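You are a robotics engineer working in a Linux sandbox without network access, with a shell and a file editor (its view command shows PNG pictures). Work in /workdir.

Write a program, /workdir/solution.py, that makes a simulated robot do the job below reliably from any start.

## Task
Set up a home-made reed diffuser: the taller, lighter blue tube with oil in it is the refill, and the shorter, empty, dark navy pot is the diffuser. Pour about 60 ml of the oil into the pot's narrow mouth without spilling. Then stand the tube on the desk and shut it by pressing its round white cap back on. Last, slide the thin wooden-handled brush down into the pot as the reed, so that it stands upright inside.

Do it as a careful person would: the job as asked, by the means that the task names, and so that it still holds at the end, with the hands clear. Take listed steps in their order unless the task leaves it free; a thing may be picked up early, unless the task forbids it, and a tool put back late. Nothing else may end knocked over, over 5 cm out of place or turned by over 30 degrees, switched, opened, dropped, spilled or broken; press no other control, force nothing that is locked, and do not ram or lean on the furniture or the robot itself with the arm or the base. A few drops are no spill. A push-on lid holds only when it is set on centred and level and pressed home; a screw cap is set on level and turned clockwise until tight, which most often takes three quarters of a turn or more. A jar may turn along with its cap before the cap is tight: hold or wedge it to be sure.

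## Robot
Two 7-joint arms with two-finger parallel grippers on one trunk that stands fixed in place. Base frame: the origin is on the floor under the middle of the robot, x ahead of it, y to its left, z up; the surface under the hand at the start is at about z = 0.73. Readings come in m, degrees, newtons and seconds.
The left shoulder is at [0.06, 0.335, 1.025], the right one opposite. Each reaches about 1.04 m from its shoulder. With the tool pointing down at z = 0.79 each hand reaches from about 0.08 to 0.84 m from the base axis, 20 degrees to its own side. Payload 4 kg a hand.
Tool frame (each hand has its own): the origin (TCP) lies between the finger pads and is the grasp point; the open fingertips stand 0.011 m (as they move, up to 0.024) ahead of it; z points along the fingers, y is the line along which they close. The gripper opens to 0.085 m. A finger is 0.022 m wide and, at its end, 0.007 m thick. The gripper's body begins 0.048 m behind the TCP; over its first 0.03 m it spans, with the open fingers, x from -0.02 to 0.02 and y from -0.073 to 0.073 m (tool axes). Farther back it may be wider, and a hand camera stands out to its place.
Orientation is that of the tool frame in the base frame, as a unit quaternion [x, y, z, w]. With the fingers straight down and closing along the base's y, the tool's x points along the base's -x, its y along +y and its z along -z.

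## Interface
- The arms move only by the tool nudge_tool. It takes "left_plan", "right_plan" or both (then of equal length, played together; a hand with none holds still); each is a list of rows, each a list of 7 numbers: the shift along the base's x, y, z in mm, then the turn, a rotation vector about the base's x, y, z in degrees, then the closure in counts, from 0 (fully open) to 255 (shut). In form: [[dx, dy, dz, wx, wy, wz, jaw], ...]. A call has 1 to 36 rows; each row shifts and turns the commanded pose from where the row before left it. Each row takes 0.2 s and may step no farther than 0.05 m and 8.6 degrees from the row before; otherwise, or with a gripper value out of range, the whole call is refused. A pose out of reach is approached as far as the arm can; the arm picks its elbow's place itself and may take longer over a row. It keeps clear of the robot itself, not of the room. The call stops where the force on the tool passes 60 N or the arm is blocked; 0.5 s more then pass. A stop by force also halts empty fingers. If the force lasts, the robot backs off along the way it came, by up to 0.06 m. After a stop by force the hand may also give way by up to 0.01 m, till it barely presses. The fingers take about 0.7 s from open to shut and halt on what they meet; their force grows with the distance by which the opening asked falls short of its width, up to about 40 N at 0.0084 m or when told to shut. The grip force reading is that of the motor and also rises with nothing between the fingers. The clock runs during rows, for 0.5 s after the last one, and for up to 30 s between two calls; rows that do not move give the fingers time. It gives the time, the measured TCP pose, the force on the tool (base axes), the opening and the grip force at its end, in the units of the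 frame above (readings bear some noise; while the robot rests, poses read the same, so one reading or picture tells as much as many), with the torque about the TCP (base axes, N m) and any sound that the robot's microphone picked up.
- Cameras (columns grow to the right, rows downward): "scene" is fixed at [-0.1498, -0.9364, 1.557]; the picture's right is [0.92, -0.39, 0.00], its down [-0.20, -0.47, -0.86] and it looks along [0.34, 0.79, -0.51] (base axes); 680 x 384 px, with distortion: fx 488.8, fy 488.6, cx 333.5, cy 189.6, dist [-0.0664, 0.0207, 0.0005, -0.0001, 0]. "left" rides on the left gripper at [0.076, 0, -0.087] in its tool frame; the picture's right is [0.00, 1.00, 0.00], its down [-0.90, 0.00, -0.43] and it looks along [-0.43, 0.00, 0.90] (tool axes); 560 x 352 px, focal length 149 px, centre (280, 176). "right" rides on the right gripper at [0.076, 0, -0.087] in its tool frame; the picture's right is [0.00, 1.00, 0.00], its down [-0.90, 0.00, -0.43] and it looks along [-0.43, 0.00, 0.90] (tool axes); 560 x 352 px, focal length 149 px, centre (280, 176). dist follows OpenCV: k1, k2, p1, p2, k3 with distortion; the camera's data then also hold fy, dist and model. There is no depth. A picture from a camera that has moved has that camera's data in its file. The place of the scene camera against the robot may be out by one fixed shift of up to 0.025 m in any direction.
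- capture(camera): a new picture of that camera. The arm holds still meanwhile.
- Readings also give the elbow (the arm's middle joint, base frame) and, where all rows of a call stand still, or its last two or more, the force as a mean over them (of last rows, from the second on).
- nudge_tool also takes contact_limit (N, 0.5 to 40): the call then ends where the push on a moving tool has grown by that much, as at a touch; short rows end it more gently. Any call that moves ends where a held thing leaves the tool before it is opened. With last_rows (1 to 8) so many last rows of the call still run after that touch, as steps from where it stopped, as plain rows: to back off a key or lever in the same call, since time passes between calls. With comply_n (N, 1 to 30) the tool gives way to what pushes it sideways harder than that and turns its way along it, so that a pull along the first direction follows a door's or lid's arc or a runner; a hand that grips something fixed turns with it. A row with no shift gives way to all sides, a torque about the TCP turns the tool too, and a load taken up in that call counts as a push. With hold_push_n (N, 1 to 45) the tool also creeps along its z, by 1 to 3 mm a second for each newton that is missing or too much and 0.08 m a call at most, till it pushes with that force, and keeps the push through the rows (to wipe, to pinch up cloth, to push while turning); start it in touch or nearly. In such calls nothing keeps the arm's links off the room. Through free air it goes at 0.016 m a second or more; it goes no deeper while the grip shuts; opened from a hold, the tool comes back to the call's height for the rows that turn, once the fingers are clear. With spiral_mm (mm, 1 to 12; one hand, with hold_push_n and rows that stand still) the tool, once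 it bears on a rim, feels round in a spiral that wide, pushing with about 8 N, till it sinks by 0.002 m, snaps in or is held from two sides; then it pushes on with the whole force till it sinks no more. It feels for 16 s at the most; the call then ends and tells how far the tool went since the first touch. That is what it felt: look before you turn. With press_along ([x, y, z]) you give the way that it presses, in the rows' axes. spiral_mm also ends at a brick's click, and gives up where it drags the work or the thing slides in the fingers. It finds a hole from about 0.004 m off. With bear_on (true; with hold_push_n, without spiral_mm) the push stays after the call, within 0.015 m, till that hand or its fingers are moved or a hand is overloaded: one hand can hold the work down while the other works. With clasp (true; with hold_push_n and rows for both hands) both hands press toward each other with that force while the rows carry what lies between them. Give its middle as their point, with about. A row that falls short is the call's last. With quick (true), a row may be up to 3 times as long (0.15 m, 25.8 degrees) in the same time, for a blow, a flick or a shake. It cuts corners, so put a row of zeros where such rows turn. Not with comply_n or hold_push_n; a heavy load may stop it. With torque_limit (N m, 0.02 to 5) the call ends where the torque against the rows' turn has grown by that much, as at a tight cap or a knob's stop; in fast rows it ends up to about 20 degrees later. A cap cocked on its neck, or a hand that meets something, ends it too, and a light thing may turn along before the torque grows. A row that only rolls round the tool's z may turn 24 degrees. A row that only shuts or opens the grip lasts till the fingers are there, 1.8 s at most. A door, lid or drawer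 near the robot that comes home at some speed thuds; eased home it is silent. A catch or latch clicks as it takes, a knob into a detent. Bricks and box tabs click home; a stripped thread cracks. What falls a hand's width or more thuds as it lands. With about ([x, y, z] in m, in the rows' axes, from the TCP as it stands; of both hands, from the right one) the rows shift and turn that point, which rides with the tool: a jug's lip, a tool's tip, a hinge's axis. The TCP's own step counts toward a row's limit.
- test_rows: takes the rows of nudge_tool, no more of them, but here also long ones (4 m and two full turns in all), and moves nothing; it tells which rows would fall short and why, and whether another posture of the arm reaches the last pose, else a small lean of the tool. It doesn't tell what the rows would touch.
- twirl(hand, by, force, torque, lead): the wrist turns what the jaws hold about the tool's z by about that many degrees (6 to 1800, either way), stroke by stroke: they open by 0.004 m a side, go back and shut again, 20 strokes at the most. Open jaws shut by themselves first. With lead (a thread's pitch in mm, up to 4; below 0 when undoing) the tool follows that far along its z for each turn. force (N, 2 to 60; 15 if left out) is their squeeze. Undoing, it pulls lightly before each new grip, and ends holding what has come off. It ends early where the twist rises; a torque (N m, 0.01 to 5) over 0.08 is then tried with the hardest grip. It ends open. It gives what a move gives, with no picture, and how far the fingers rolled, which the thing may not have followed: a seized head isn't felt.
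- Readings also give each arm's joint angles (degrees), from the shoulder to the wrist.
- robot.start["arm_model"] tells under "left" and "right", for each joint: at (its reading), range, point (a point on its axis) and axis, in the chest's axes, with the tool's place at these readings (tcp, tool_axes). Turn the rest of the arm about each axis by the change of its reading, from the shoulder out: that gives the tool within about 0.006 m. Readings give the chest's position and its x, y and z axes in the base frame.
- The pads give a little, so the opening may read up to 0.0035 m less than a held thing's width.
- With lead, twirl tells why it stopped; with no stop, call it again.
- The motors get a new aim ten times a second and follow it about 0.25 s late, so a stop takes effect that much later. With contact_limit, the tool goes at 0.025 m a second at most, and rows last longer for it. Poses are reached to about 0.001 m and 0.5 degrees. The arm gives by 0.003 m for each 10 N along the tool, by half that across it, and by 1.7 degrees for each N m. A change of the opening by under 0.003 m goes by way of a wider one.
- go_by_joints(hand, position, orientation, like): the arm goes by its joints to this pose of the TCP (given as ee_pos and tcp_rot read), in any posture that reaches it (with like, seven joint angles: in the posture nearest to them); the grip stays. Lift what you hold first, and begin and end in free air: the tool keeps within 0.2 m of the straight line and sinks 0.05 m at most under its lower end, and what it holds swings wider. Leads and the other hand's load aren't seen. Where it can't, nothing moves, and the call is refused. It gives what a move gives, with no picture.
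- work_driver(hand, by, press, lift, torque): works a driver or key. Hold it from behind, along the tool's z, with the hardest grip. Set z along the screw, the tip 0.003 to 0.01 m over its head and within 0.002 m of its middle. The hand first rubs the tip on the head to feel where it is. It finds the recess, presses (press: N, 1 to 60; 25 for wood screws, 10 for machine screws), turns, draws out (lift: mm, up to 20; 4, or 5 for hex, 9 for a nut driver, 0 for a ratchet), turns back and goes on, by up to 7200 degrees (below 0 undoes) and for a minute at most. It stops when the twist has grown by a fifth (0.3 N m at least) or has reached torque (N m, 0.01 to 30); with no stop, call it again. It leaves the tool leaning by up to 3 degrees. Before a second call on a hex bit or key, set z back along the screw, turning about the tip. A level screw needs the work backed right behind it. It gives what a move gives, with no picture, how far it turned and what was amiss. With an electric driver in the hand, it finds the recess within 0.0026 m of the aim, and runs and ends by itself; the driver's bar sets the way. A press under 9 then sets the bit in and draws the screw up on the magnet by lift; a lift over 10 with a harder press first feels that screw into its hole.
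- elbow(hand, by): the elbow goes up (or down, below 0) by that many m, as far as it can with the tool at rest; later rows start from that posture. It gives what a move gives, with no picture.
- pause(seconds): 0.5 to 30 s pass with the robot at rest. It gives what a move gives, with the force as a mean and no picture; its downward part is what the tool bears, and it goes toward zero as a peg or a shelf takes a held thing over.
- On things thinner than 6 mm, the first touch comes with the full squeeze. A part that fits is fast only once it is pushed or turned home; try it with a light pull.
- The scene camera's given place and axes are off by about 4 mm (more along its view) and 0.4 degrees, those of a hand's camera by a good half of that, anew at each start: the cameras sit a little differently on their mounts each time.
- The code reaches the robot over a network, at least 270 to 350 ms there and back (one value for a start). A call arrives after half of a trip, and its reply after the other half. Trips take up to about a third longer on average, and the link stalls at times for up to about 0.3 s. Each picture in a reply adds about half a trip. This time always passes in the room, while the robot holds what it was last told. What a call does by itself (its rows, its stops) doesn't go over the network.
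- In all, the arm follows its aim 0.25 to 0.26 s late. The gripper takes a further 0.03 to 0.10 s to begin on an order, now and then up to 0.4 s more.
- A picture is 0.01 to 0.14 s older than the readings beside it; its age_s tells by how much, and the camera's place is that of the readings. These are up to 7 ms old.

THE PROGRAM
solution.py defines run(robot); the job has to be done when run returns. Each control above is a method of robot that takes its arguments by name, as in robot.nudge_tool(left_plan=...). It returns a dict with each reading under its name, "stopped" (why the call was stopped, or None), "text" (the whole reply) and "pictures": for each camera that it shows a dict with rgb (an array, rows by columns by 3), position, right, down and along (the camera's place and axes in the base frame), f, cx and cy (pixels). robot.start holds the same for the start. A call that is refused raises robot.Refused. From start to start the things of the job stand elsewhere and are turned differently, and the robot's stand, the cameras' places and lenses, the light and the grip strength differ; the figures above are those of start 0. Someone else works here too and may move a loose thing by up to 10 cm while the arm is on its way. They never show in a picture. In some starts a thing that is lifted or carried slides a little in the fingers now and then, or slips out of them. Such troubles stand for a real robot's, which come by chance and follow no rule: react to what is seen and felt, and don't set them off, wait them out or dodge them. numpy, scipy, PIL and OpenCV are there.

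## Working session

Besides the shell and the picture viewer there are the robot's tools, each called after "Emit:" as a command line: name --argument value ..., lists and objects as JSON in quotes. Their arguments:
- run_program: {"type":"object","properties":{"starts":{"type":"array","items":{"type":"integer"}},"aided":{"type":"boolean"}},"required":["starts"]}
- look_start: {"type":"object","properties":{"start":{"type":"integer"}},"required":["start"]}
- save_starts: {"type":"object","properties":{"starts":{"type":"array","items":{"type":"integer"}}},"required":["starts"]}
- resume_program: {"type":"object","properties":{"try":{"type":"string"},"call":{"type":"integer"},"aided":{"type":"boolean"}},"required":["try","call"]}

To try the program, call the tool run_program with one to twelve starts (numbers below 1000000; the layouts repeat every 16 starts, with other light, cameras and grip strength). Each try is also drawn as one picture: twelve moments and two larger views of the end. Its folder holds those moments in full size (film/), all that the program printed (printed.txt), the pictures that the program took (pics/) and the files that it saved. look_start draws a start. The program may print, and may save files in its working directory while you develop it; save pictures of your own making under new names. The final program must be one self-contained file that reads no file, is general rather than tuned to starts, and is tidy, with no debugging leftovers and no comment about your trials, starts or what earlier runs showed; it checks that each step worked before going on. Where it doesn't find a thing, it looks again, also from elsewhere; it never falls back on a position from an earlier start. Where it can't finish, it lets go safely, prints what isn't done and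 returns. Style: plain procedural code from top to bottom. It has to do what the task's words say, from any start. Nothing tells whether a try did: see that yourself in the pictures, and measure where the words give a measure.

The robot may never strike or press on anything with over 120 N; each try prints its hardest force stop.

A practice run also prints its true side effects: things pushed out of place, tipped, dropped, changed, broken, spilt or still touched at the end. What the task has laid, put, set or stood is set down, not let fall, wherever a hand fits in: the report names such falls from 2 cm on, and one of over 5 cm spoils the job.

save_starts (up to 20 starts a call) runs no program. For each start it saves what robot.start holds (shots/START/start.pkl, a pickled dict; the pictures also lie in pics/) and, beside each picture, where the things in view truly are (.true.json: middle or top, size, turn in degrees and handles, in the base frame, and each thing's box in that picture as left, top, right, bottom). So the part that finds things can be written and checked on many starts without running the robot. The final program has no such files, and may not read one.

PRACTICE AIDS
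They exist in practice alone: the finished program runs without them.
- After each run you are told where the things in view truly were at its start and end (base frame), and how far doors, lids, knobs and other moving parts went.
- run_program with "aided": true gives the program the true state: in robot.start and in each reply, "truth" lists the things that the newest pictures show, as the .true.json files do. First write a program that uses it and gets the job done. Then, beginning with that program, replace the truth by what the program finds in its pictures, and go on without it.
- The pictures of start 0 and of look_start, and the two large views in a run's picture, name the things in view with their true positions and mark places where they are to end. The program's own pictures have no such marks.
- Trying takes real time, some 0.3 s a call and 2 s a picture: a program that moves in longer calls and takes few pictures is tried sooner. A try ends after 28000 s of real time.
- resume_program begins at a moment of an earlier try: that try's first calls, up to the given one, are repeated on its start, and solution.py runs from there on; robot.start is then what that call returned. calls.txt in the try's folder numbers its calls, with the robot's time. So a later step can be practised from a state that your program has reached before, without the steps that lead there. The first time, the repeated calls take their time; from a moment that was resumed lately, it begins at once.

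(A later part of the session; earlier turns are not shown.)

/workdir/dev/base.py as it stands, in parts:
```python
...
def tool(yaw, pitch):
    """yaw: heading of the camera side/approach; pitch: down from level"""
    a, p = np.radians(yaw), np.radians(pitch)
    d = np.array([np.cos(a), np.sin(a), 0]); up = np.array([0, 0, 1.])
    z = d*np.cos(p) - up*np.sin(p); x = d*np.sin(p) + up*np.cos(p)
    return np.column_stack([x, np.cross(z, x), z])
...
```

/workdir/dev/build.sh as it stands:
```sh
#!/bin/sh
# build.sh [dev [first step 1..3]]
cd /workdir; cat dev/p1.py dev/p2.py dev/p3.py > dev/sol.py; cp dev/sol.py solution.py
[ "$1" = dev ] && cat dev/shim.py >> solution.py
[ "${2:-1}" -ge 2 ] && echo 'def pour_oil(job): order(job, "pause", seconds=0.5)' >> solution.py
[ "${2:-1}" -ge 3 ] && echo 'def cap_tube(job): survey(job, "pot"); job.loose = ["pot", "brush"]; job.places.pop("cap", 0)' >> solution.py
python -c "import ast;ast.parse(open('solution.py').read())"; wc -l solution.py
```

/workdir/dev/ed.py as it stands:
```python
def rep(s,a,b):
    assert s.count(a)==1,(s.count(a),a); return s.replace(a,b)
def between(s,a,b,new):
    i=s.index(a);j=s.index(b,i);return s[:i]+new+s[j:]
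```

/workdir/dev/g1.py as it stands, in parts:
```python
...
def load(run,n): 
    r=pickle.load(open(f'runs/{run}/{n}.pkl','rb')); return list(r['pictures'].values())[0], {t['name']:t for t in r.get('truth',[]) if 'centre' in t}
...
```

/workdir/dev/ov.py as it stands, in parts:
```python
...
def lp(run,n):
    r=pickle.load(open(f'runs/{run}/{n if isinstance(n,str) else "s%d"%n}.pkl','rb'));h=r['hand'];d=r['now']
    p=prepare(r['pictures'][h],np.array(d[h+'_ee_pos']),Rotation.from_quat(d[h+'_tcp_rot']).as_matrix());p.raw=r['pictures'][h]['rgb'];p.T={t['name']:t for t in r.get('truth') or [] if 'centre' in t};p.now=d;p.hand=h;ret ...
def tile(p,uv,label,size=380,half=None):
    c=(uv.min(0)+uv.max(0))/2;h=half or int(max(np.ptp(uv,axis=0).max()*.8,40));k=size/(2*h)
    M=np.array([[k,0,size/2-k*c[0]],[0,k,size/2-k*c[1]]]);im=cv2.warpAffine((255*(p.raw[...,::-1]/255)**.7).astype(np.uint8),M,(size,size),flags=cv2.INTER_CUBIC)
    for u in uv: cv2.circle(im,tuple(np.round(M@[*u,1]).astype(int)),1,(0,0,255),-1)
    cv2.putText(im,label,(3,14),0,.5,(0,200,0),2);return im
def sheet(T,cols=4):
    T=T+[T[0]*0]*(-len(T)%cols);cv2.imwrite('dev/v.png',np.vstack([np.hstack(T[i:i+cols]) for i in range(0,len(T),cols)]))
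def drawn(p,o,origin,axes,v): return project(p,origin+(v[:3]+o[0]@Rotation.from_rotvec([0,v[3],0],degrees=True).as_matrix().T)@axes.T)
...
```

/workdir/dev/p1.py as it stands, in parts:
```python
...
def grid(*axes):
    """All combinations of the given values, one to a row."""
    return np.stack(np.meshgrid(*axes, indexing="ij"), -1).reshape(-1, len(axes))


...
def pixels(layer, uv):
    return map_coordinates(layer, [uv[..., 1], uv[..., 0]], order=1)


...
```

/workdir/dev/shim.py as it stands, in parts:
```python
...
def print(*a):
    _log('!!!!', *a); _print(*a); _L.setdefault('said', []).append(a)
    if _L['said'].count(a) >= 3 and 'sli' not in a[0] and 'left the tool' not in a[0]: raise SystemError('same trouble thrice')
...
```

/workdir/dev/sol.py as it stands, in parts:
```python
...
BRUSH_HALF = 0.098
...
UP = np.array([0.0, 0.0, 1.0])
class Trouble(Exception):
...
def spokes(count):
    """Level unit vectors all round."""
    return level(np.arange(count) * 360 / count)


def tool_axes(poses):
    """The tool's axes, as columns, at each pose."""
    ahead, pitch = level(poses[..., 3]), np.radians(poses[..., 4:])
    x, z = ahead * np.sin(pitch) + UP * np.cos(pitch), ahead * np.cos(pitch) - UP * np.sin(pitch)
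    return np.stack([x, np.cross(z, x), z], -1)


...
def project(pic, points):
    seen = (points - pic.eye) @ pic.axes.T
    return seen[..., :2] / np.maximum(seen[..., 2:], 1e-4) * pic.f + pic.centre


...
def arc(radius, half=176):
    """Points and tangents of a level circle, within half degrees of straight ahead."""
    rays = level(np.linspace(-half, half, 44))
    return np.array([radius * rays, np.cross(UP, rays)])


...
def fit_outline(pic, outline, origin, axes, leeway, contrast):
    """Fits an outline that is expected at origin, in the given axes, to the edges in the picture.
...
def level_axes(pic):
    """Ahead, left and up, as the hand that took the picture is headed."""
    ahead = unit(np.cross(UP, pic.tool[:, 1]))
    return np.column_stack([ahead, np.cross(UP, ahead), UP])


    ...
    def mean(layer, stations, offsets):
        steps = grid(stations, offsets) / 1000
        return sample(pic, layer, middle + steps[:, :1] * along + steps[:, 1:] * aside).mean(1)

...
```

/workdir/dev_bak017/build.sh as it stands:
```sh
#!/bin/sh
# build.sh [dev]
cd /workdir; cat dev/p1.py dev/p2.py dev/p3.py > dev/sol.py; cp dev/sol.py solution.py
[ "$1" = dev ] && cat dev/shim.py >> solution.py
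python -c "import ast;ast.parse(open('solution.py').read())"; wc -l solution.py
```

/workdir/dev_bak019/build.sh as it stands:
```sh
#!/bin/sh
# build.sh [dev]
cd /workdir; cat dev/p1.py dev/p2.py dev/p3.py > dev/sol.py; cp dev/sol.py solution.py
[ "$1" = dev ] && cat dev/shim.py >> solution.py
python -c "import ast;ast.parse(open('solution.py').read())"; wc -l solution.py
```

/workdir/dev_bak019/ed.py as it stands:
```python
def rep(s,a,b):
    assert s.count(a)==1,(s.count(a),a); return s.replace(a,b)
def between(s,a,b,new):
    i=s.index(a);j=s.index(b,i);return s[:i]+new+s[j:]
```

```bash
cd /workdir && n=$(grep -B1 "search pot" runs/022_start30/log.txt | grep pic | tail -3 | head -1 | awk '{print $2}'); echo $n; cat > dev/t23.py <<E
import sys; sys.path.insert(0,'dev')
from ov import *
T=[]
for run,k in [('022_start30',57),('022_start30',58),('022_start19',66)]:
    F=pickle.load(open(f'runs/{run}/fits.pkl','rb'));n,o,origin,axes,lee,(v,s)=F[k];p=lp(run,n);uv=drawn(p,o,origin,axes,v);print(v*1000,s)
    T.append(tile(p,uv,f'{run} {k} {s:.2f}'))
p=lp('022_start19',69);T.append(tile(p,project(p,np.array([.279,-.1505,.752])+.0275*np.r_[.84*spokes(20),1.13*spokes(20),2.2*spokes(20)]),'19 p69'))
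for n in (53,70,73): T.append(tile(lp('022_start30',n),np.array([[280.,240]]),f'30 p{n}',half=60))
for n in range($n-3,$n+1):
    p=lp('022_start30',n)
    if p.hand=='right' and p.tcp[0]<.4: T.append(tile(p,project(p,np.array([[.396,-.345,.738],[.396,-.145,.738]])),f'30 p{n}'))
sheet(T)
E
python dev/t23.py
```

```text
102
[  0.9   4.3 -19.2 585.9] 0.5979945548098072
[   2.1    4.   -17.3 -428.5] 0.6311314007577707
[   4.2   -0.6   -6.  9796.7] 0.6617219614386306
```

View /workdir/dev/v.png

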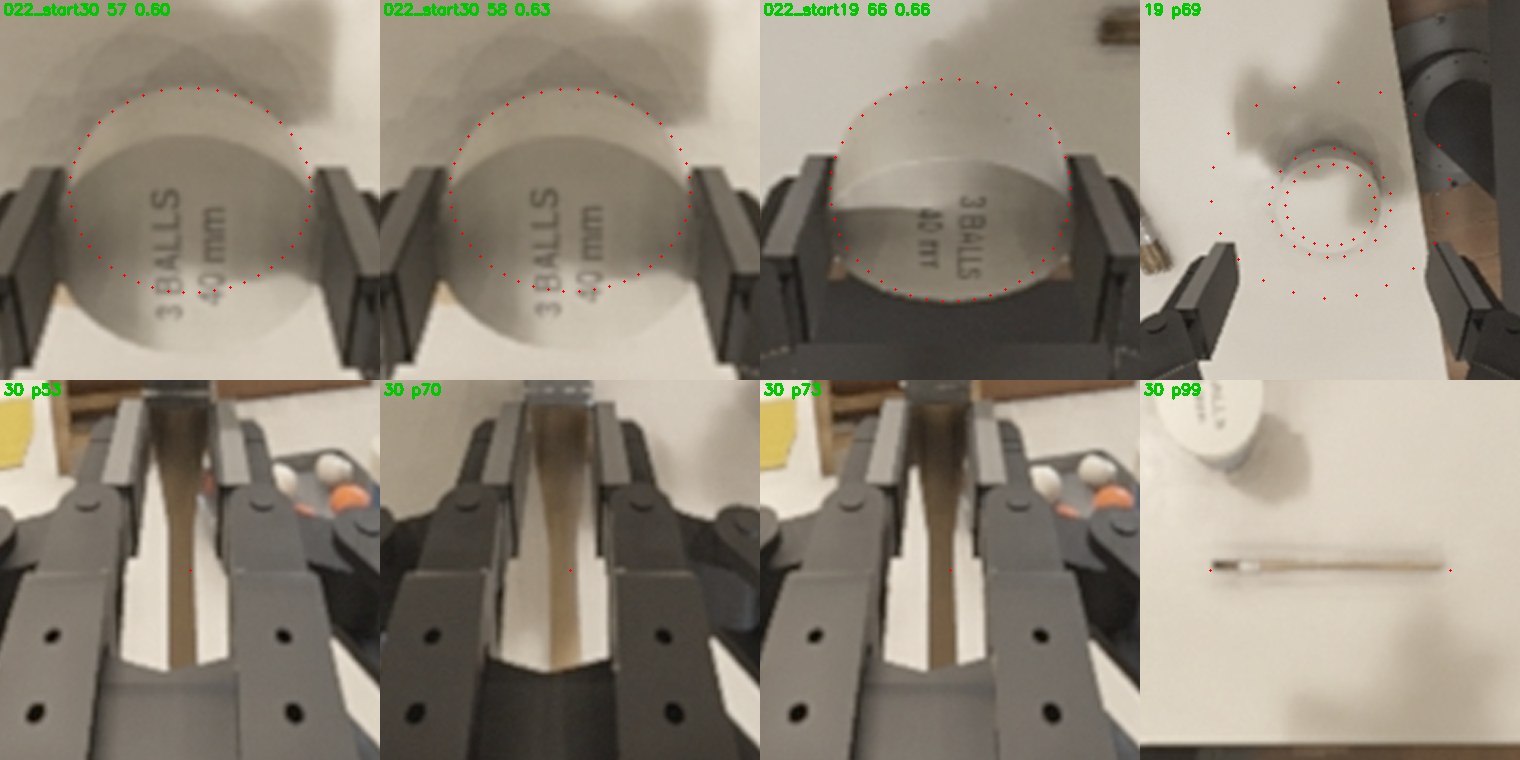

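```bash
cd /workdir && cat > dev/t24.py <<'E'
import sys,glob,re; sys.path.insert(0,'dev')
from ov import *
from multiprocessing import Pool
def one(run):
    F=pickle.load(open(f'runs/{run}/fits.pkl','rb'));rng=np.random.default_rng(1);out=[];good=None
    for k,(n,o,origin,axes,lee,(v,s)) in enumerate(F):
        if lee[3]==0 or round(np.linalg.norm(o[0][0]),4)!=0.0275: continue
        p=lp(run,n);t=p.T.get('ball tube cap')
        if not t or np.linalg.norm(t['centre']-p.tcp)>.04 or t['centre'][2]<.75: continue
        axes=level_axes(p);origin=np.array(t['centre'])+.011*UP+rng.normal(0,.0025,3)
        lower=arc(.0275,60)-[[[0,0,.022]],[[0,0,0]]]
        vis=(p.eye-origin)@axes[:,0]>0.055
        o2=np.concatenate([arc(.0275),lower[:,::3]],1) if vis else arc(.0275)
        a=fit_outline(p,arc(.0275),origin,axes,(.012,.005,.009,8),.04);b=fit_outline(p,o2,origin,axes,(.012,.005,.009,24),.04)
        e=lambda r:((origin+axes@r[0][:3]-t['centre']-.011*UP)@axes*1000)
        out.append((t.get('tilt',0),round(b[1],2),f'{run} p{n} A {a[1]:.2f} {a[0][3]:.1f} {e(a)} B {b[0][3]:.1f} {e(b)}',a[1],a[0][3],b[0][3],e(a),e(b)))
    return out
if __name__=='__main__':
    runs=[r.split('/')[1] for r in sorted(glob.glob('runs/01[789]_start*')+glob.glob('runs/02*_start*'))]
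    with Pool(2) as P: O=sum(P.map(one,runs),[])
    G=[o for o in O if o[0]<2];print(len(G))
    for o in sorted(G,key=lambda o:o[1])[:6]+sorted(G,key=lambda o:-abs(o[5]))[:4]+sorted(G,key=lambda o:-abs(o[4]))[:3]+[o for o in O if o[0]>=2]: print(*o[:3])
    for i in (3,1,4,5,6,7): print(np.mean([o[i] for o in G],0),np.std([o[i] for o in G],0))
E
timeout 550 python dev/t24.py; echo; for d in runs/02[012]_start*; do grep -B4 -m1 " reed " $d/log.txt | grep "search brush" | sed 's/ TRUE.*//' | awk '{printf "%s ", $NF}'; done
```

```text
104
1 0.6 017_start0 p38 A 0.80 0.1 [ 0.6 -0.4 -0.2] B 23.1 [ 8.3 -0.6 -0.6]
0 0.63 018_start6 p28 A 0.66 0.3 [ 5.8 -0.6 -9.4] B 23.8 [ 7.5  1.  -0.2]
0 0.63 019_start10 p30 A 0.64 11.0 [  3.    2.3 -11.7] B 22.8 [ 6.2  2.4 -2.8]
0 0.64 019_start7 p36 A 0.86 0.7 [ 0.6 -0.8 -2.8] B 22.8 [ 7.1 -0.1 -4.9]
0 0.64 020_start13 p16 A 0.67 7.9 [  3.6   0.6 -11.5] B 22.0 [ 6.5  0.6 -2.3]
0 0.64 021_start10 p30 A 0.59 4.1 [ 5.9  2.5 -8. ] B 24.5 [8.6 2.8 1.4]
0 0.64 021_start10 p30 A 0.59 4.1 [ 5.9  2.5 -8. ] B 24.5 [8.6 2.8 1.4]
0 0.63 018_start6 p28 A 0.66 0.3 [ 5.8 -0.6 -9.4] B 23.8 [ 7.5  1.  -0.2]
1 0.6 017_start0 p38 A 0.80 0.1 [ 0.6 -0.4 -0.2] B 23.1 [ 8.3 -0.6 -0.6]
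0 0.64 019_start7 p36 A 0.86 0.7 [ 0.6 -0.8 -2.8] B 22.8 [ 7.1 -0.1 -4.9]
0 0.81 020_start13 p17 A 0.56 16.6 [  4.1   1.2 -11. ] B 0.3 [ 1.2  1.2 -0.6]
1 0.67 019_start10 p31 A 0.59 13.3 [  2.3   2.  -14.5] B 21.6 [ 6.9  1.5 -2.2]
0 0.63 019_start10 p30 A 0.64 11.0 [  3.    2.3 -11.7] B 22.8 [ 6.2  2.4 -2.8]
39 0.49 018_start9 p28 A 0.53 -13.5 [ 3.3  0.3 -8.4] B -22.4 [  4.3   0.2 -10.2]
26 0.95 018_start9 p29 A 0.59 -2.8 [  0.7  -0.3 -12.6] B -25.5 [-7.1 -0.2 -3.4]
26 0.96 018_start9 p30 A 0.70 -4.0 [ 6.6 -0.3 -6.2] B -25.6 [-7.1 -0.2 -4.2]
15 0.84 019_start12 p30 A 0.83 16.9 [ 3.  -0.1 -5.7] B 15.1 [ 3.5 -0.1 -4.7]
2 0.88 019_start12 p31 A 0.88 -1.9 [ 0.7 -0.6 -5.7] B -2.0 [ 0.7 -0.6 -5.7]
17 0.66 019_start13 p86 A 0.78 18.3 [ 4.2  1.  -1.2] B 22.8 [ 5.7  0.9 -1.2]
17 0.65 019_start13 p87 A 0.62 11.0 [7.4 2.2 3.8] B 22.7 [ 5.8  1.1 -1.2]
138 0.64 019_start13 p88 A 0.56 -3.7 [  9.6  -1.5 -10.8] B 32.6 [ 9.   0.5 -1.5]
2 0.87 021_start16 p37 A 0.83 -0.8 [-0.  -0.6  2.7] B -1.4 [ 0.4 -0.6  3.3]
7 0.64 021_start17 p36 A 0.65 -4.5 [-7.8 -1.6 -3.1] B -5.8 [-10.3  -1.5  -4.5]
2 0.67 021_start21 p32 A 0.80 -1.0 [ 1.2 -2.9 -1.1] B 20.3 [ 8.1 -3.9 -2.9]
17 0.8 022_start19 p43 A 0.66 11.1 [  1.9  -1.2 -10.2] B -17.3 [-4.1 -1.4 -1.9]
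17 0.8 022_start19 p44 A 0.64 11.8 [  1.7  -1.2 -10.8] B -17.2 [-4.2 -1.5 -2.3]
30 0.67 022_start28 p30 A 0.71 7.6 [-8.1  2.  -4.9] B 22.6 [8.2 1.6 2.6]
5 0.94 022_start28 p31 A 0.94 -5.4 [-0.8  1.1  2.4] B -5.7 [-0.8  1.1  2.4]
6 0.83 022_start28 p32 A 0.84 6.4 [1.5 1.2 2.2] B 7.4 [1.7 1.3 2.3]
0.8591883417953935 0.08579256433273379
0.855673076923077 0.08330625176323946
0.9255838936394217 2.8016116570803526
1.1256935228165152 6.859035133837133
[-0.1  0.2 -2.5] [2.2 1.3 3.3]
[ 0.3  0.2 -1.2] [3.3 1.3 2.6]

0.26 0.29 0.21 0.25 0.30 0.24 0.31 0.34 0.23 0.29 0.31 0.31 0.36 0.24 0.26 0.23 
```

```bash
cd /workdir && cat > dev/t25.py <<'E'
import sys,glob,re; sys.path.insert(0,'dev')
from ov import *
# handle end row vs predicted rows
for run in [r.split('/')[1] for r in sorted(glob.glob('runs/019_start*')+glob.glob('runs/02*_start*'))]:
    n=0;out=[]
    for l in open(f'runs/{run}/log.txt'):
        m=re.match(r'  pic (\d+)',l)
        if m: n=int(m[1])
        m=re.match(r'\s+load brush \[(.*?)\] pitch (\S+) slid \S+ tilt (\S+) at \[(.*?)\] TRUE .* tilt (\d+)',l)
        if not m: continue
        off=np.array(m[1].split(),float)/1000;pitch=float(m[2]);tilt=float(m[3]);z=float(m[4].split()[2])
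        if not (abs(tilt+90)<2 and z<970): continue
        p=lp(run,n);ax=p.tool@tool_axes(np.array([0,0,0,0,pitch])).T
        row=lambda d:project(p,p.tcp+p.tool@off+ax@[-BRUSH_HALF,0,-np.radians(d)*.138])[1]
        w=p.wood[225:300,262:298].max(1)>.5;end=225+np.argmin(w)
        out.append(f'p{pitch:.0f} true {m[5]} end {end} tip {row(0):.0f} test {row(max(5,101-pitch)):.0f}')
    print(run,' | '.join(out))
E
python dev/t25.py
```

```text
019_start1 p105 true 2 end 261 tip 261 test 252
019_start10 
019_start12 p85 true 1 end 276 tip 305 test 274
019_start13 
019_start14 p110 true 1 end 250 tip 252 test 244
019_start4 p85 true 1 end 284 tip 304 test 273
019_start7 p90 true 1 end 280 tip 294 test 272
019_start9 p100 true 2 end 267 tip 271 test 262
020_start13 p100 true 0 end 271 tip 271 test 262
021_start10 p90 true 1 end 285 tip 292 test 271
021_start16 p100 true 0 end 272 tip 270 test 261
021_start17 p100 true 1 end 270 tip 270 test 261
021_start18 p95 true 1 end 282 tip 281 test 270
021_start20 p100 true 1 end 270 tip 270 test 261
021_start21 p100 true 1 end 270 tip 270 test 261
021_start22 
021_start23 p90 true 1 end 279 tip 293 test 272
022_start19 
022_start22 p100 true 0 end 271 tip 269 test 260
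022_start24 p95 true 1 end 283 tip 282 test 270
022_start25 p100 true 1 end 272 tip 272 test 263
022_start26 p90 true 1 end 284 tip 294 test 272
022_start27 p100 true 1 end 273 tip 271 test 262
022_start28 p85 true 1 end 276 tip 303 test 273
022_start29 p100 true 1 end 272 tip 271 test 262
022_start30 p85 true 8 end 272 tip 305 test 274 | p85 true 8 end 272 tip 305 test 274 | p85 true 1 end 272 tip 304 test 273 | p85 true 1 end 272 tip 304 test 273
022_start31 p105 true 0 end 259 tip 260 test 252
```

```bash
cd /workdir && cat > dev/e22.py <<'E'
import sys; sys.path.insert(0,'dev')
from ed import *
s=open('dev/p1.py').read()
s=between(s,'''    counts = np.minimum(np.round(leeway''','''def level_axes''','''    steps = np.array([0.0015, 0.0015, 0.002, 4])
    counts = np.minimum(np.round(leeway / steps), 30).astype(int)
    trials = grid(*(np.arange(-n, n + 1) * half / max(n, 1) for n, half in zip(counts, leeway)))
    marks = np.concatenate([pixels(edginess, drawn(part)).mean(1) for part in np.array_split(trials, 8)])
    leads = [np.zeros(4)]
    while len(leads) < 7 and marks.max() > 0:
        leads.append(trials[marks.argmax()])
        marks[np.all(np.abs(trials - leads[-1]) < 1.5 * steps, 1)] = 0
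    return max(map(refined, leads), key=lambda fit: fit[1])


''')
open('dev/p1.py','w').write(s)
E
python dev/e22.py; dev/build.sh dev; timeout 550 python dev/t24.py | cut -c1-110 | head -32
```

```text
1240 solution.py
104
0 0.64 019_start10 p30 A 0.77 10.7 [9.8 2.3 4. ] B 23.2 [11.9  1.9 10.7]
0 0.76 021_start21 p30 A 0.73 -1.1 [ 2.1 -1.9  0.9] B -0.8 [ 1.7 -2.2  0.4]
0 0.78 021_start21 p31 A 0.79 2.0 [ 1.2 -2.8 -1.5] B 0.4 [ 1.8 -2.7 -1. ]
1 0.78 022_start29 p33 A 0.75 -0.1 [ 1.3 -0.6  2.3] B -0.7 [ 1.8 -0.6  2.8]
0 0.81 017_start19 p40 A 0.79 -0.0 [-0.8 -1.6 -2.6] B 0.5 [-1.1 -1.8 -3. ]
0 0.81 019_start1 p36 A 0.83 1.3 [ 0.2 -1.4 -1. ] B 0.6 [ 0.7 -1.4 -0.4]
0 0.64 019_start10 p30 A 0.77 10.7 [9.8 2.3 4. ] B 23.2 [11.9  1.9 10.7]
0 0.98 022_start28 p29 A 0.98 -1.5 [-0.2  1.   1.7] B -1.6 [-0.3  1.   1.7]
1 0.87 019_start14 p35 A 0.93 -0.1 [-0.2 -1.3 -2.4] B -1.6 [ 1.  -1.2 -0.9]
1 0.88 019_start4 p47 A 0.88 -0.6 [-4.6 -0.2 -3. ] B -1.5 [-4.  -0.3 -2. ]
0 0.81 020_start13 p17 A 0.56 16.6 [  4.1   1.2 -11. ] B 0.3 [ 1.2  1.2 -0.6]
0 0.86 021_start10 p30 A 0.64 13.6 [9.2 2.4 1.9] B 0.3 [0.7 1.9 0.4]
0 0.89 022_start26 p30 A 0.68 13.5 [ 8.5 -0.1  1.8] B -0.4 [0.2 0.  0.3]
39 0.54 018_start9 p28 A 0.54 -12.5 [  1.   -0.4 -10. ] B -16.3 [ 4.  -1.6 -5.9]
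26 0.95 018_start9 p29 A 0.71 -4.0 [ 6.7 -0.3 -5.3] B -25.5 [-7.1 -0.2 -3.4]
26 0.96 018_start9 p30 A 0.70 -4.0 [ 6.6 -0.3 -6.2] B -25.5 [-7.1 -0.2 -4.2]
15 0.84 019_start12 p30 A 0.83 16.9 [ 3.  -0.1 -5.7] B 15.1 [ 3.5 -0.1 -4.7]
2 0.88 019_start12 p31 A 0.88 -1.9 [ 0.7 -0.6 -5.7] B -2.0 [ 0.7 -0.6 -5.7]
17 0.76 019_start13 p86 A 0.78 18.6 [ 4.   1.  -1.4] B 18.7 [ 4.1  1.  -1.4]
17 0.74 019_start13 p87 A 0.62 11.0 [7.4 2.2 3.8] B 18.7 [ 4.2  1.2 -1.4]
138 0.64 019_start13 p88 A 0.56 -3.7 [  9.6  -1.5 -10.8] B 32.6 [ 8.9  0.5 -1.5]
2 0.87 021_start16 p37 A 0.83 -0.8 [-0.  -0.6  2.7] B -1.4 [ 0.4 -0.6  3.3]
7 0.86 021_start17 p36 A 0.90 7.0 [ 3.6 -1.5  1.1] B 6.6 [ 3.8 -1.5  1.4]
2 0.83 021_start21 p32 A 0.80 -1.0 [ 1.2 -2.9 -1.1] B -2.3 [ 1.7 -2.8 -0.4]
17 0.8 022_start19 p43 A 0.70 -14.6 [-4.8 -1.  -4. ] B -17.3 [-4.1 -1.4 -1.9]
17 0.8 022_start19 p44 A 0.76 -14.9 [-4.5 -0.8 -3.7] B -17.2 [-4.2 -1.5 -2.3]
30 0.67 022_start28 p30 A 0.72 3.6 [-10.1   2.   -5. ] B 22.6 [8.2 1.6 2.6]
5 0.94 022_start28 p31 A 0.95 -5.5 [-0.8  1.1  2.4] B -5.7 [-0.8  1.1  2.4]
6 0.83 022_start28 p32 A 0.84 6.4 [1.5 1.2 2.2] B 7.4 [1.7 1.3 2.3]
0.8679313669558355 0.07300116203028564
0.8787500000000001 0.04736696958527437
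```

```bash
cd /workdir && cat dev/build.sh && cat dev/p1.py
```

```text
#!/bin/sh
# build.sh [dev [first step 1..3]]
cd /workdir; cat dev/p1.py dev/p2.py dev/p3.py > dev/sol.py; cp dev/sol.py solution.py
[ "$1" = dev ] && cat dev/shim.py >> solution.py
[ "${2:-1}" -ge 2 ] && echo 'def pour_oil(job): order(job, "pause", seconds=0.5)' >> solution.py
[ "${2:-1}" -ge 3 ] && echo 'def cap_tube(job): survey(job, "pot"); job.loose = ["pot", "brush"]; job.places.pop("cap", 0)' >> solution.py
python -c "import ast;ast.parse(open('solution.py').read())"; wc -l solution.py
"""Sets up a reed diffuser: pours 60 ml from the tube into the pot, caps the tube, stands the brush in the pot.

Everything is found with the two hand cameras. A pose of a hand is (x, y, z, heading, pitch): the fingers
close along a level line, the camera is on top or leads along the heading, and the tool points down by pitch.
"""
from types import SimpleNamespace

import cv2
import numpy as np
from scipy.ndimage import binary_dilation, binary_opening, distance_transform_edt, label, map_coordinates
from scipy.optimize import least_squares
from scipy.spatial.transform import Rotation

# The desk and the sizes of the things, in metres.
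DESK = 0.73
RADIUS = {"tube": 0.0239, "pot": 0.0254, "cap": 0.0275}
HEIGHT = {"tube": 0.135, "pot": 0.110, "cap": 0.022}
BORE = {"tube": 0.021, "pot": 0.0225}
FLOOR = 0.006
BRUSH_HALF = 0.098
BRUSH_AXIS = 0.005
CAP_SEAT = 0.0075  # how far the cap sinks over the tube's rim

# The least contrast of their edges in a picture, the desk being 1.
CONTRAST = {"tube": 0.08, "pot": 0.06, "cap": 0.04, "oil": 0.04}

# The robot.
SIDE = {"left": 1, "right": -1}
OPEN = 0.085
TRUNK = [(-0.05, 0, 0.05, 2), (0.06, 0.335, 0.06, 2), (0.06, -0.335, 0.06, 2)]  # x, y, radius, height

# How the job is done. Heights count from the desk, angles are in degrees.
DOSE = 60  # ml
CLING = 3.5  # ml that stay in the tube above the level of its lip
ATTEMPTS = 8  # at each step
VIEWPOINTS = [(0.36, 0.17, 0), (0.54, 0.3, 0), (0.33, 0.42, 30), (0.52, 0.16, 30)]  # x, y, heading of the left hand
HIGH = 0.37  # where the arms swing freely
TURNING = 0.32  # where the brush is turned upright
CLEAR = 0.195  # where the fingers pass over all things
CARRY = 0.047  # the tube's foot while it is carried
TUBE_GRIP = 0.062  # below its rim
TUBE_PITCH = 30
BRUSH_GRIP = 0.04  # from its middle toward the bristles
REED_LEAN = 4.5  # just enough to rest against the pot's rim

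# For each thing that is taken: the opening of the fingers before, the widths that they may read on it,
# how far it may slide and turn in them, and how high it is lifted to be brought back.
OPENING = {"tube": OPEN, "cap": 0.075, "brush": 0.039}
WIDTHS = {"tube": (0.042, 0.052), "cap": (0.05, 0.06), "brush": (0.006, 0.022)}
PLAY = {"tube": (0.02, 15), "cap": (0.009, 8), "brush": (0.012, 8)}
LIFT = {"tube": CARRY, "cap": CLEAR - 0.025, "brush": TURNING - 0.025}

# The grid of the map of clutter.
CORNER = np.array([0.15, -0.6, DESK])
CELL = 0.01

UP = np.array([0.0, 0.0, 1.0])


class Trouble(Exception):
    """A step did not work out and has to be begun again."""


# ---------------------------------------------------------------- geometry

def level(heading):
    """The level unit vector(s) along a heading in degrees."""
    angle = np.radians(heading)
    return np.stack([np.cos(angle), np.sin(angle), np.zeros_like(angle)], -1)


def above(place, height):
    """The point(s) so high over a place on the desk."""
    xy = np.asarray(place, float)[..., :2]
    return np.concatenate([xy, np.full_like(xy[..., :1], DESK + height)], -1)


def unit(vector):
    return vector / np.maximum(np.linalg.norm(vector, axis=-1, keepdims=True), 1e-12)


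def grid(*axes):
    """All combinations of the given values, one to a row."""
    return np.stack(np.meshgrid(*axes, indexing="ij"), -1).reshape(-1, len(axes))


def span(half, step):
    return np.arange(-half, half + step / 2, step)


def spokes(count):
    """Level unit vectors all round."""
    return level(np.arange(count) * 360 / count)


def tool_axes(poses):
    """The tool's axes, as columns, at each pose."""
    ahead, pitch = level(poses[..., 3]), np.radians(poses[..., 4:])
    x, z = ahead * np.sin(pitch) + UP * np.cos(pitch), ahead * np.cos(pitch) - UP * np.sin(pitch)
    return np.stack([x, np.cross(z, x), z], -1)


def pose_for(point, heading, pitch, offset=(0, 0, 0)):
    """The pose at which what lies at offset from the TCP (tool axes) comes to the point."""
    pose = np.r_[point, heading, pitch]
    return shifted(pose, -tool_axes(pose) @ offset)


def shifted(pose, shift):
    return np.r_[pose[:3] + shift, pose[3:]]


def at_height(pose, height):
    return np.r_[above(pose, height), pose[3:]]


def along_path(path, marks, stations):
    """The poses at the stations on a path whose own poses lie at the marks."""
    return np.stack([np.interp(stations, marks, column) for column in np.transpose(path)], -1)


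# ---------------------------------------------------------------- pictures

def bare_desk(grey, white):
    """Where a picture shows the desk itself: white, smooth and part of a wide area."""
    slope = np.hypot(*np.gradient(np.log(cv2.GaussianBlur(grey, (0, 0), 0.8) + 0.02)))
    smooth = binary_opening(white & (slope < 0.03), iterations=2)
    areas = label(smooth)[0]
    wide = smooth & (np.bincount(areas.ravel())[areas] > 1500)
    return binary_dilation(wide, iterations=3, mask=white & (grey > 0.7))


def prepare(raw, tcp, tool):
    """A picture in colours relative to the white desk, with the camera's and the tool's pose."""
    rgb = raw["rgb"].astype(np.float32)
    upper = rgb[:len(rgb) * 4 // 7].reshape(-1, 3)
    light = upper.sum(1)
    low, high = np.percentile(light, [75, 90])
    rgb = cv2.GaussianBlur(rgb / np.median(upper[(light >= low) & (light <= high)], 0), (0, 0), 0.6)
    red, green, blue = np.moveaxis(rgb, 2, 0)
    warmth = (red - blue) / (red + blue + 0.1)
    grey = rgb.mean(2)
    neutral = (warmth > np.where(grey > 0.85, -0.06, -0.02)) & (warmth < 0.075)
    white = (grey > 0.5) & neutral & (np.abs(2 * green - red - blue) < 0.1)
    return SimpleNamespace(
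        rgb=rgb, grey=grey, warmth=warmth, white=white * 1.0, bare=bare_desk(grey, white) * 1.0,
        blue=np.clip(-warmth / 0.08 - 0.4, 0, 1) * (grey < 0.8),
        dark=np.clip((0.78 - grey) / 0.2, 0, 1) * np.clip(1.5 - warmth / 0.03, 0, 1),
        wood=np.clip(warmth / 0.07 - 0.6, 0, 1),
        ink=cv2.morphologyEx(grey, cv2.MORPH_BLACKHAT, np.ones((5, 5))),
        eye=np.array(raw["position"]), axes=np.array([raw["right"], raw["down"], raw["along"]]),
        f=raw["f"], centre=np.array([raw["cx"], raw["cy"]]) - 0.5, tcp=tcp, tool=tool)


def project(pic, points):
    seen = (points - pic.eye) @ pic.axes.T
    return seen[..., :2] / np.maximum(seen[..., 2:], 1e-4) * pic.f + pic.centre


def pixels(layer, uv):
    return map_coordinates(layer, [uv[..., 1], uv[..., 0]], order=1)


def sample(pic, layer, points):
    """What a layer of the picture shows at points of the room; 0 outside the picture."""
    return pixels(layer, project(pic, points))


# ---------------------------------------------------------------- measuring by outlines

def arc(radius, half=176):
    """Points and tangents of a level circle, within half degrees of straight ahead."""
    rays = level(np.linspace(-half, half, 44))
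    return np.array([radius * rays, np.cross(UP, rays)])


def outline_of(name):
    """Points and tangents of the edges of the cap's top or of a vessel's rim."""
    if name == "cap":
        return arc(RADIUS[name])
    half = 120 if name == "pot" else 176
    return np.concatenate([arc(RADIUS[name], half), arc(BORE[name], half)], 1)


def edges_near(pic, uv, normals, reach):
    """The strongest edge within reach (pixels) along each normal, and its contrast."""
    steps = span(reach, 0.125)
    line, half = uv[:, None] + normals[:, None] * steps[:, None], 0.75 * normals[:, None]
    contrast = np.linalg.norm([pixels(pic.rgb[..., c], line + half) - pixels(pic.rgb[..., c], line - half)
                               for c in range(3)], axis=0)
    peaks, middle = np.zeros_like(contrast), contrast[:, 1:-1]
    peaks[:, 1:-1] = middle * ((middle >= contrast[:, :-2]) & (middle >= contrast[:, 2:]))
    near = np.abs(steps - steps[peaks.argmax(1), None]) <= 1
    top = np.maximum(contrast - 0.85 * peaks.max(1, keepdims=True), 0) * near + 1e-9
    return uv + normals * (top @ steps / top.sum(1))[:, None], peaks.max(1)


def fit_outline(pic, outline, origin, axes, leeway, contrast):
    """Fits an outline that is expected at origin, in the given axes, to the edges in the picture.

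    It may shift along the three axes and tip about the second (degrees) by about leeway. Returns
    these four values and the share of the outline that then lies on edges of the given contrast.
    """
    def drawn(values, points=outline[0]):
        turn = Rotation.from_rotvec(values[..., 3:] * [0, 1, 0], degrees=True).as_matrix()
        return project(pic, origin + (values[..., None, :3] + points @ np.swapaxes(turn, -1, -2)) @ axes.T)

    def misses(values, edges, normals):
        return ((drawn(values) - edges) * normals).sum(1)

    def refined(values):
        for reach in (3, 2, 1.5):
            uv = drawn(values)
            normals = unit(drawn(values, outline[0] + 1e-4 * outline[1]) - uv)[:, ::-1] * [1, -1]
            edges, strengths = edges_near(pic, uv, normals, reach)
            weights = np.minimum(strengths / contrast, 1)
            values = least_squares(lambda v: np.r_[misses(v, edges, normals) * weights, 0.5 * v / leeway],
                                   values, x_scale=leeway, loss="cauchy", f_scale=reach / 4).x
        return values, np.mean(weights / (1 + (misses(values, edges, normals) / 0.8) ** 4))

    leeway = np.maximum(leeway, 1e-6)
    slopes = np.linalg.norm(np.gradient(pic.rgb, axis=(0, 1)), axis=(0, 3))
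    edginess = cv2.GaussianBlur(np.tanh(slopes / 0.06), (0, 0), 1.0)
    steps = np.array([0.0015, 0.0015, 0.002, 4])
    counts = np.minimum(np.round(leeway / steps), 30).astype(int)
    trials = grid(*(np.arange(-n, n + 1) * half / max(n, 1) for n, half in zip(counts, leeway)))
    marks = np.concatenate([pixels(edginess, drawn(part)).mean(1) for part in np.array_split(trials, 8)])
    leads = [np.zeros(4)]
    while len(leads) < 7 and marks.max() > 0:
        leads.append(trials[marks.argmax()])
        marks[np.all(np.abs(trials - leads[-1]) < 1.5 * steps, 1)] = 0
    return max(map(refined, leads), key=lambda fit: fit[1])


def level_axes(pic):
    """Ahead, left and up, as the hand that took the picture is headed."""
    ahead = unit(np.cross(UP, pic.tool[:, 1]))
    return np.column_stack([ahead, np.cross(UP, ahead), UP])


def measure_top(pic, name, guess):
    """The middle of the rim or top of a thing that stands on the desk, near the guess."""
    axes = level_axes(pic)
    values, support = fit_outline(pic, outline_of(name), guess, axes, (0.011, 0.011, 0.006, 0), CONTRAST[name])
    top = guess + axes @ values[:3]
    outer = fit_outline(pic, arc(RADIUS[name], 100), top, axes, (0, 0, 0, 0), CONTRAST[name])[1]
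    if (support < 0.6 and outer < 0.85) or np.any(np.abs(values[:3]) > [0.014, 0.014, 0.009]):
        raise Trouble(f"the {name} is not where it was")
    return top


def measure_oil(pic, name, rim, axes):
    """How many ml an upright vessel holds, by where the oil meets its far wall; None if that is not clear."""
    middle = (HEIGHT[name] - FLOOR) / 2
    values, support = fit_outline(pic, arc(BORE[name], 70), rim - (middle + 0.005) * axes[:, 2], axes,
                                  (0, 0, middle - 0.005, 0), CONTRAST["oil"])
    return 1e6 * np.pi * BORE[name] ** 2 * (middle - 0.005 + values[2]) if support > 0.6 else None


def fit_ferrule(pic, middle, axes):
    """Like fit_outline, for a brush that may have slid lengthwise: finds the grey between wood and bristles."""
    shifts = grid(span(0.02, 0.0005), span(0.003, 0.0015), [0.003])

    def warmth(first, last):
        points = shifts[:, None] + grid(np.arange(first, last), [0], [0]) / 1000
        return sample(pic, pic.warmth, middle + points @ axes.T).mean(1)

    marks = np.minimum(warmth(48, 56), warmth(74, 90)) - warmth(57, 73)
    return np.r_[shifts[marks.argmax(), 0], 0, 0, 0], marks.max() / 0.1


# ---------------------------------------------------------------- finding things on the desk

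def vessel_scores(pic, name, places):
    """How much the picture looks as if the tube or the pot stood at each place."""
    radius, height = RADIUS[name], HEIGHT[name]
    foot = above(places, 0)[:, None]
    away = unit((foot - pic.eye) * [1, 1, 0]) * radius
    aside = np.cross(UP, away)
    axis = foot + np.linspace(0.1, 1, 6)[:, None] * height * UP
    top = axis[:, -1:]
    inside = np.concatenate([axis + 0.7 * aside, axis - 0.7 * aside, top + 0.85 * radius * spokes(10),
                             foot - 0.6 * away], 1)
    outside = np.concatenate([axis[:, 1::2] + 1.5 * aside, axis[:, 1::2] - 1.5 * aside, top + 1.35 * away,
                              top + away + aside, top + away - aside, foot - 1.6 * away], 1)
    inside, outside = project(pic, inside), project(pic, outside)
    blueness = pixels(pic.blue, inside)
    red, green, blue = ((pixels(pic.rgb[..., c], inside) * blueness).sum(1) for c in range(3))
    hue = (green - red) / np.maximum(blue - red, 1e-6)
    fits = (hue > 0.2) & (hue < 0.75) if name == "tube" else np.abs(hue) < 0.2
    shape = sum(pixels(layer, inside).mean(1) - pixels(layer, outside).mean(1) for layer in (pic.blue, pic.dark))
    return shape / 2 * fits * np.minimum(blueness.mean(1) / 0.25, 1)


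def cap_scores(pic, places):
    """How much each place looks like the cap: a white disc on the bare desk that is lighter than its edge."""
    top, ring = above(places, HEIGHT["cap"])[:, None], RADIUS["cap"] * spokes(20)
    inner, outer = sample(pic, pic.grey, top + 0.84 * ring), sample(pic, pic.grey, top + 1.13 * ring)
    edge = np.tanh((inner - outer) / (inner + 0.01) / 0.05).mean(1)
    white = sample(pic, pic.white, top + 0.8 * ring).mean(1)
    around = sample(pic, pic.bare, top + 2.2 * ring).mean(1)
    return (np.maximum(edge, 0) * white * np.minimum(around / 0.45, 1)) ** 2


def shows_print(pic, top):
    """Whether the cap's upper face is the printed one."""
    middle = sample(pic, pic.ink, top + np.vstack([0.004 * spokes(5), 0.01 * spokes(10)]))
    return middle.mean() - np.median(sample(pic, pic.ink, top + 0.019 * spokes(10))) > 0.017


def brush_scores(pic, places):
    """How much each (x, y, heading of the bristles) looks like the brush: a wooden strip, a ferrule, dark bristles."""
    middle = above(places, BRUSH_AXIS)[:, None]
    along, aside = level(places[:, 2])[:, None], level(places[:, 2] + 90)[:, None]

    def mean(layer, stations, offsets):
        steps = grid(stations, offsets) / 1000
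        return sample(pic, layer, middle + steps[:, :1] * along + steps[:, 1:] * aside).mean(1)

    handle = np.linspace(-92, 50, 10)
    wood = mean(pic.wood, handle, [-2.5, 2.5]) - mean(pic.wood, handle, [-13, 13])
    desk = np.minimum(mean(pic.white, handle[::2], [-22, 22]) / 0.7, 1)
    tip = mean(pic.wood, [-95, -90], [0]) - mean(pic.wood, [-101, -106], [0])
    ferrule = mean(pic.wood, [46, 52], [-3, 3]) - mean(pic.wood, [59, 65], [-3, 3])
    bristles = mean(pic.grey, [80, 90], [-17, 17]) - mean(pic.grey, [78, 86, 94], [-5, 5])
    return desk * wood * (0.5 + 0.15 * tip + 0.15 * ferrule + 0.2 * np.tanh(bristles / 0.2))


def reed_scores(pic, pot):
    """How much the picture shows a wooden handle that rises from the pot, for each way that it may lean."""
    leans = grid(np.arange(0, 360, 10), [0.1, 0.25, 0.4])
    rays, rises = level(leans[:, :1]), np.linspace(0, 0.035, 8)[:, None]
    handle = above(pot, HEIGHT["pot"]) + 0.017 * rays + rises * (UP + leans[:, 1:, None] * rays)
    aside = 0.02 * unit(np.cross(UP, handle - pic.eye))
    return (sample(pic, pic.wood, handle) - sample(pic, pic.wood, handle + [aside, -aside]).mean(0)).mean(1)


def scores(pics, name, places):
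    """The score of each place in the two pictures that show the thing best."""
    marks = [brush_scores(pic, places) if name == "brush" else cap_scores(pic, places) if name == "cap"
             else vessel_scores(pic, name, places) for pic in pics]
    return np.sort(marks, 0)[-2:].mean(0)


def likely_places(pic, name, places):
    """Those of the places that have about the thing's colour; for the brush, each with all headings."""
    if name == "brush":
        points = above(places, BRUSH_AXIS)
        around = sample(pic, pic.white, points[:, None] + 0.024 * spokes(8)).mean(1)
        places = places[np.argsort(-sample(pic, pic.wood, points) * (around > 0.55))[:500]]
        return np.c_[np.repeat(places, 60, 0), np.tile(np.arange(0, 360, 6), len(places))]
    layer, height = (pic.white, HEIGHT[name]) if name == "cap" else (pic.blue, 0.9 * HEIGHT[name])
    share = sample(pic, layer, above(places, height)[:, None] + 0.8 * RADIUS[name] * spokes(4)).mean(1)
    return places[share >= (0.7 if name == "cap" else 0.2) * share.max()]


def search(pics, name, middle=(0.48, 0.0), half=(0.32, 0.6)):
    """The best place for a thing within a rectangle of the desk, and its score (1 at best)."""
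    field = grid(span(half[0], 0.004), span(half[1], 0.004)) + middle[:2]
    leads = []
    for pic in pics:
        places = likely_places(pic, name, field)
        leads.extend(places[np.argsort(-scores([pic], name, places))[:12]])
    nudges = grid(span(0.004, 0.002), span(0.004, 0.002), *([span(3, 1.5)] if name == "brush" else []))
    for size in (1, 0.5, 0.25):
        places = np.vstack([lead + size * nudges for lead in leads])
        marks = scores(pics, name, places)
        leads = places[np.argsort(-marks)[:2]]
    return leads[0], marks.max()
```

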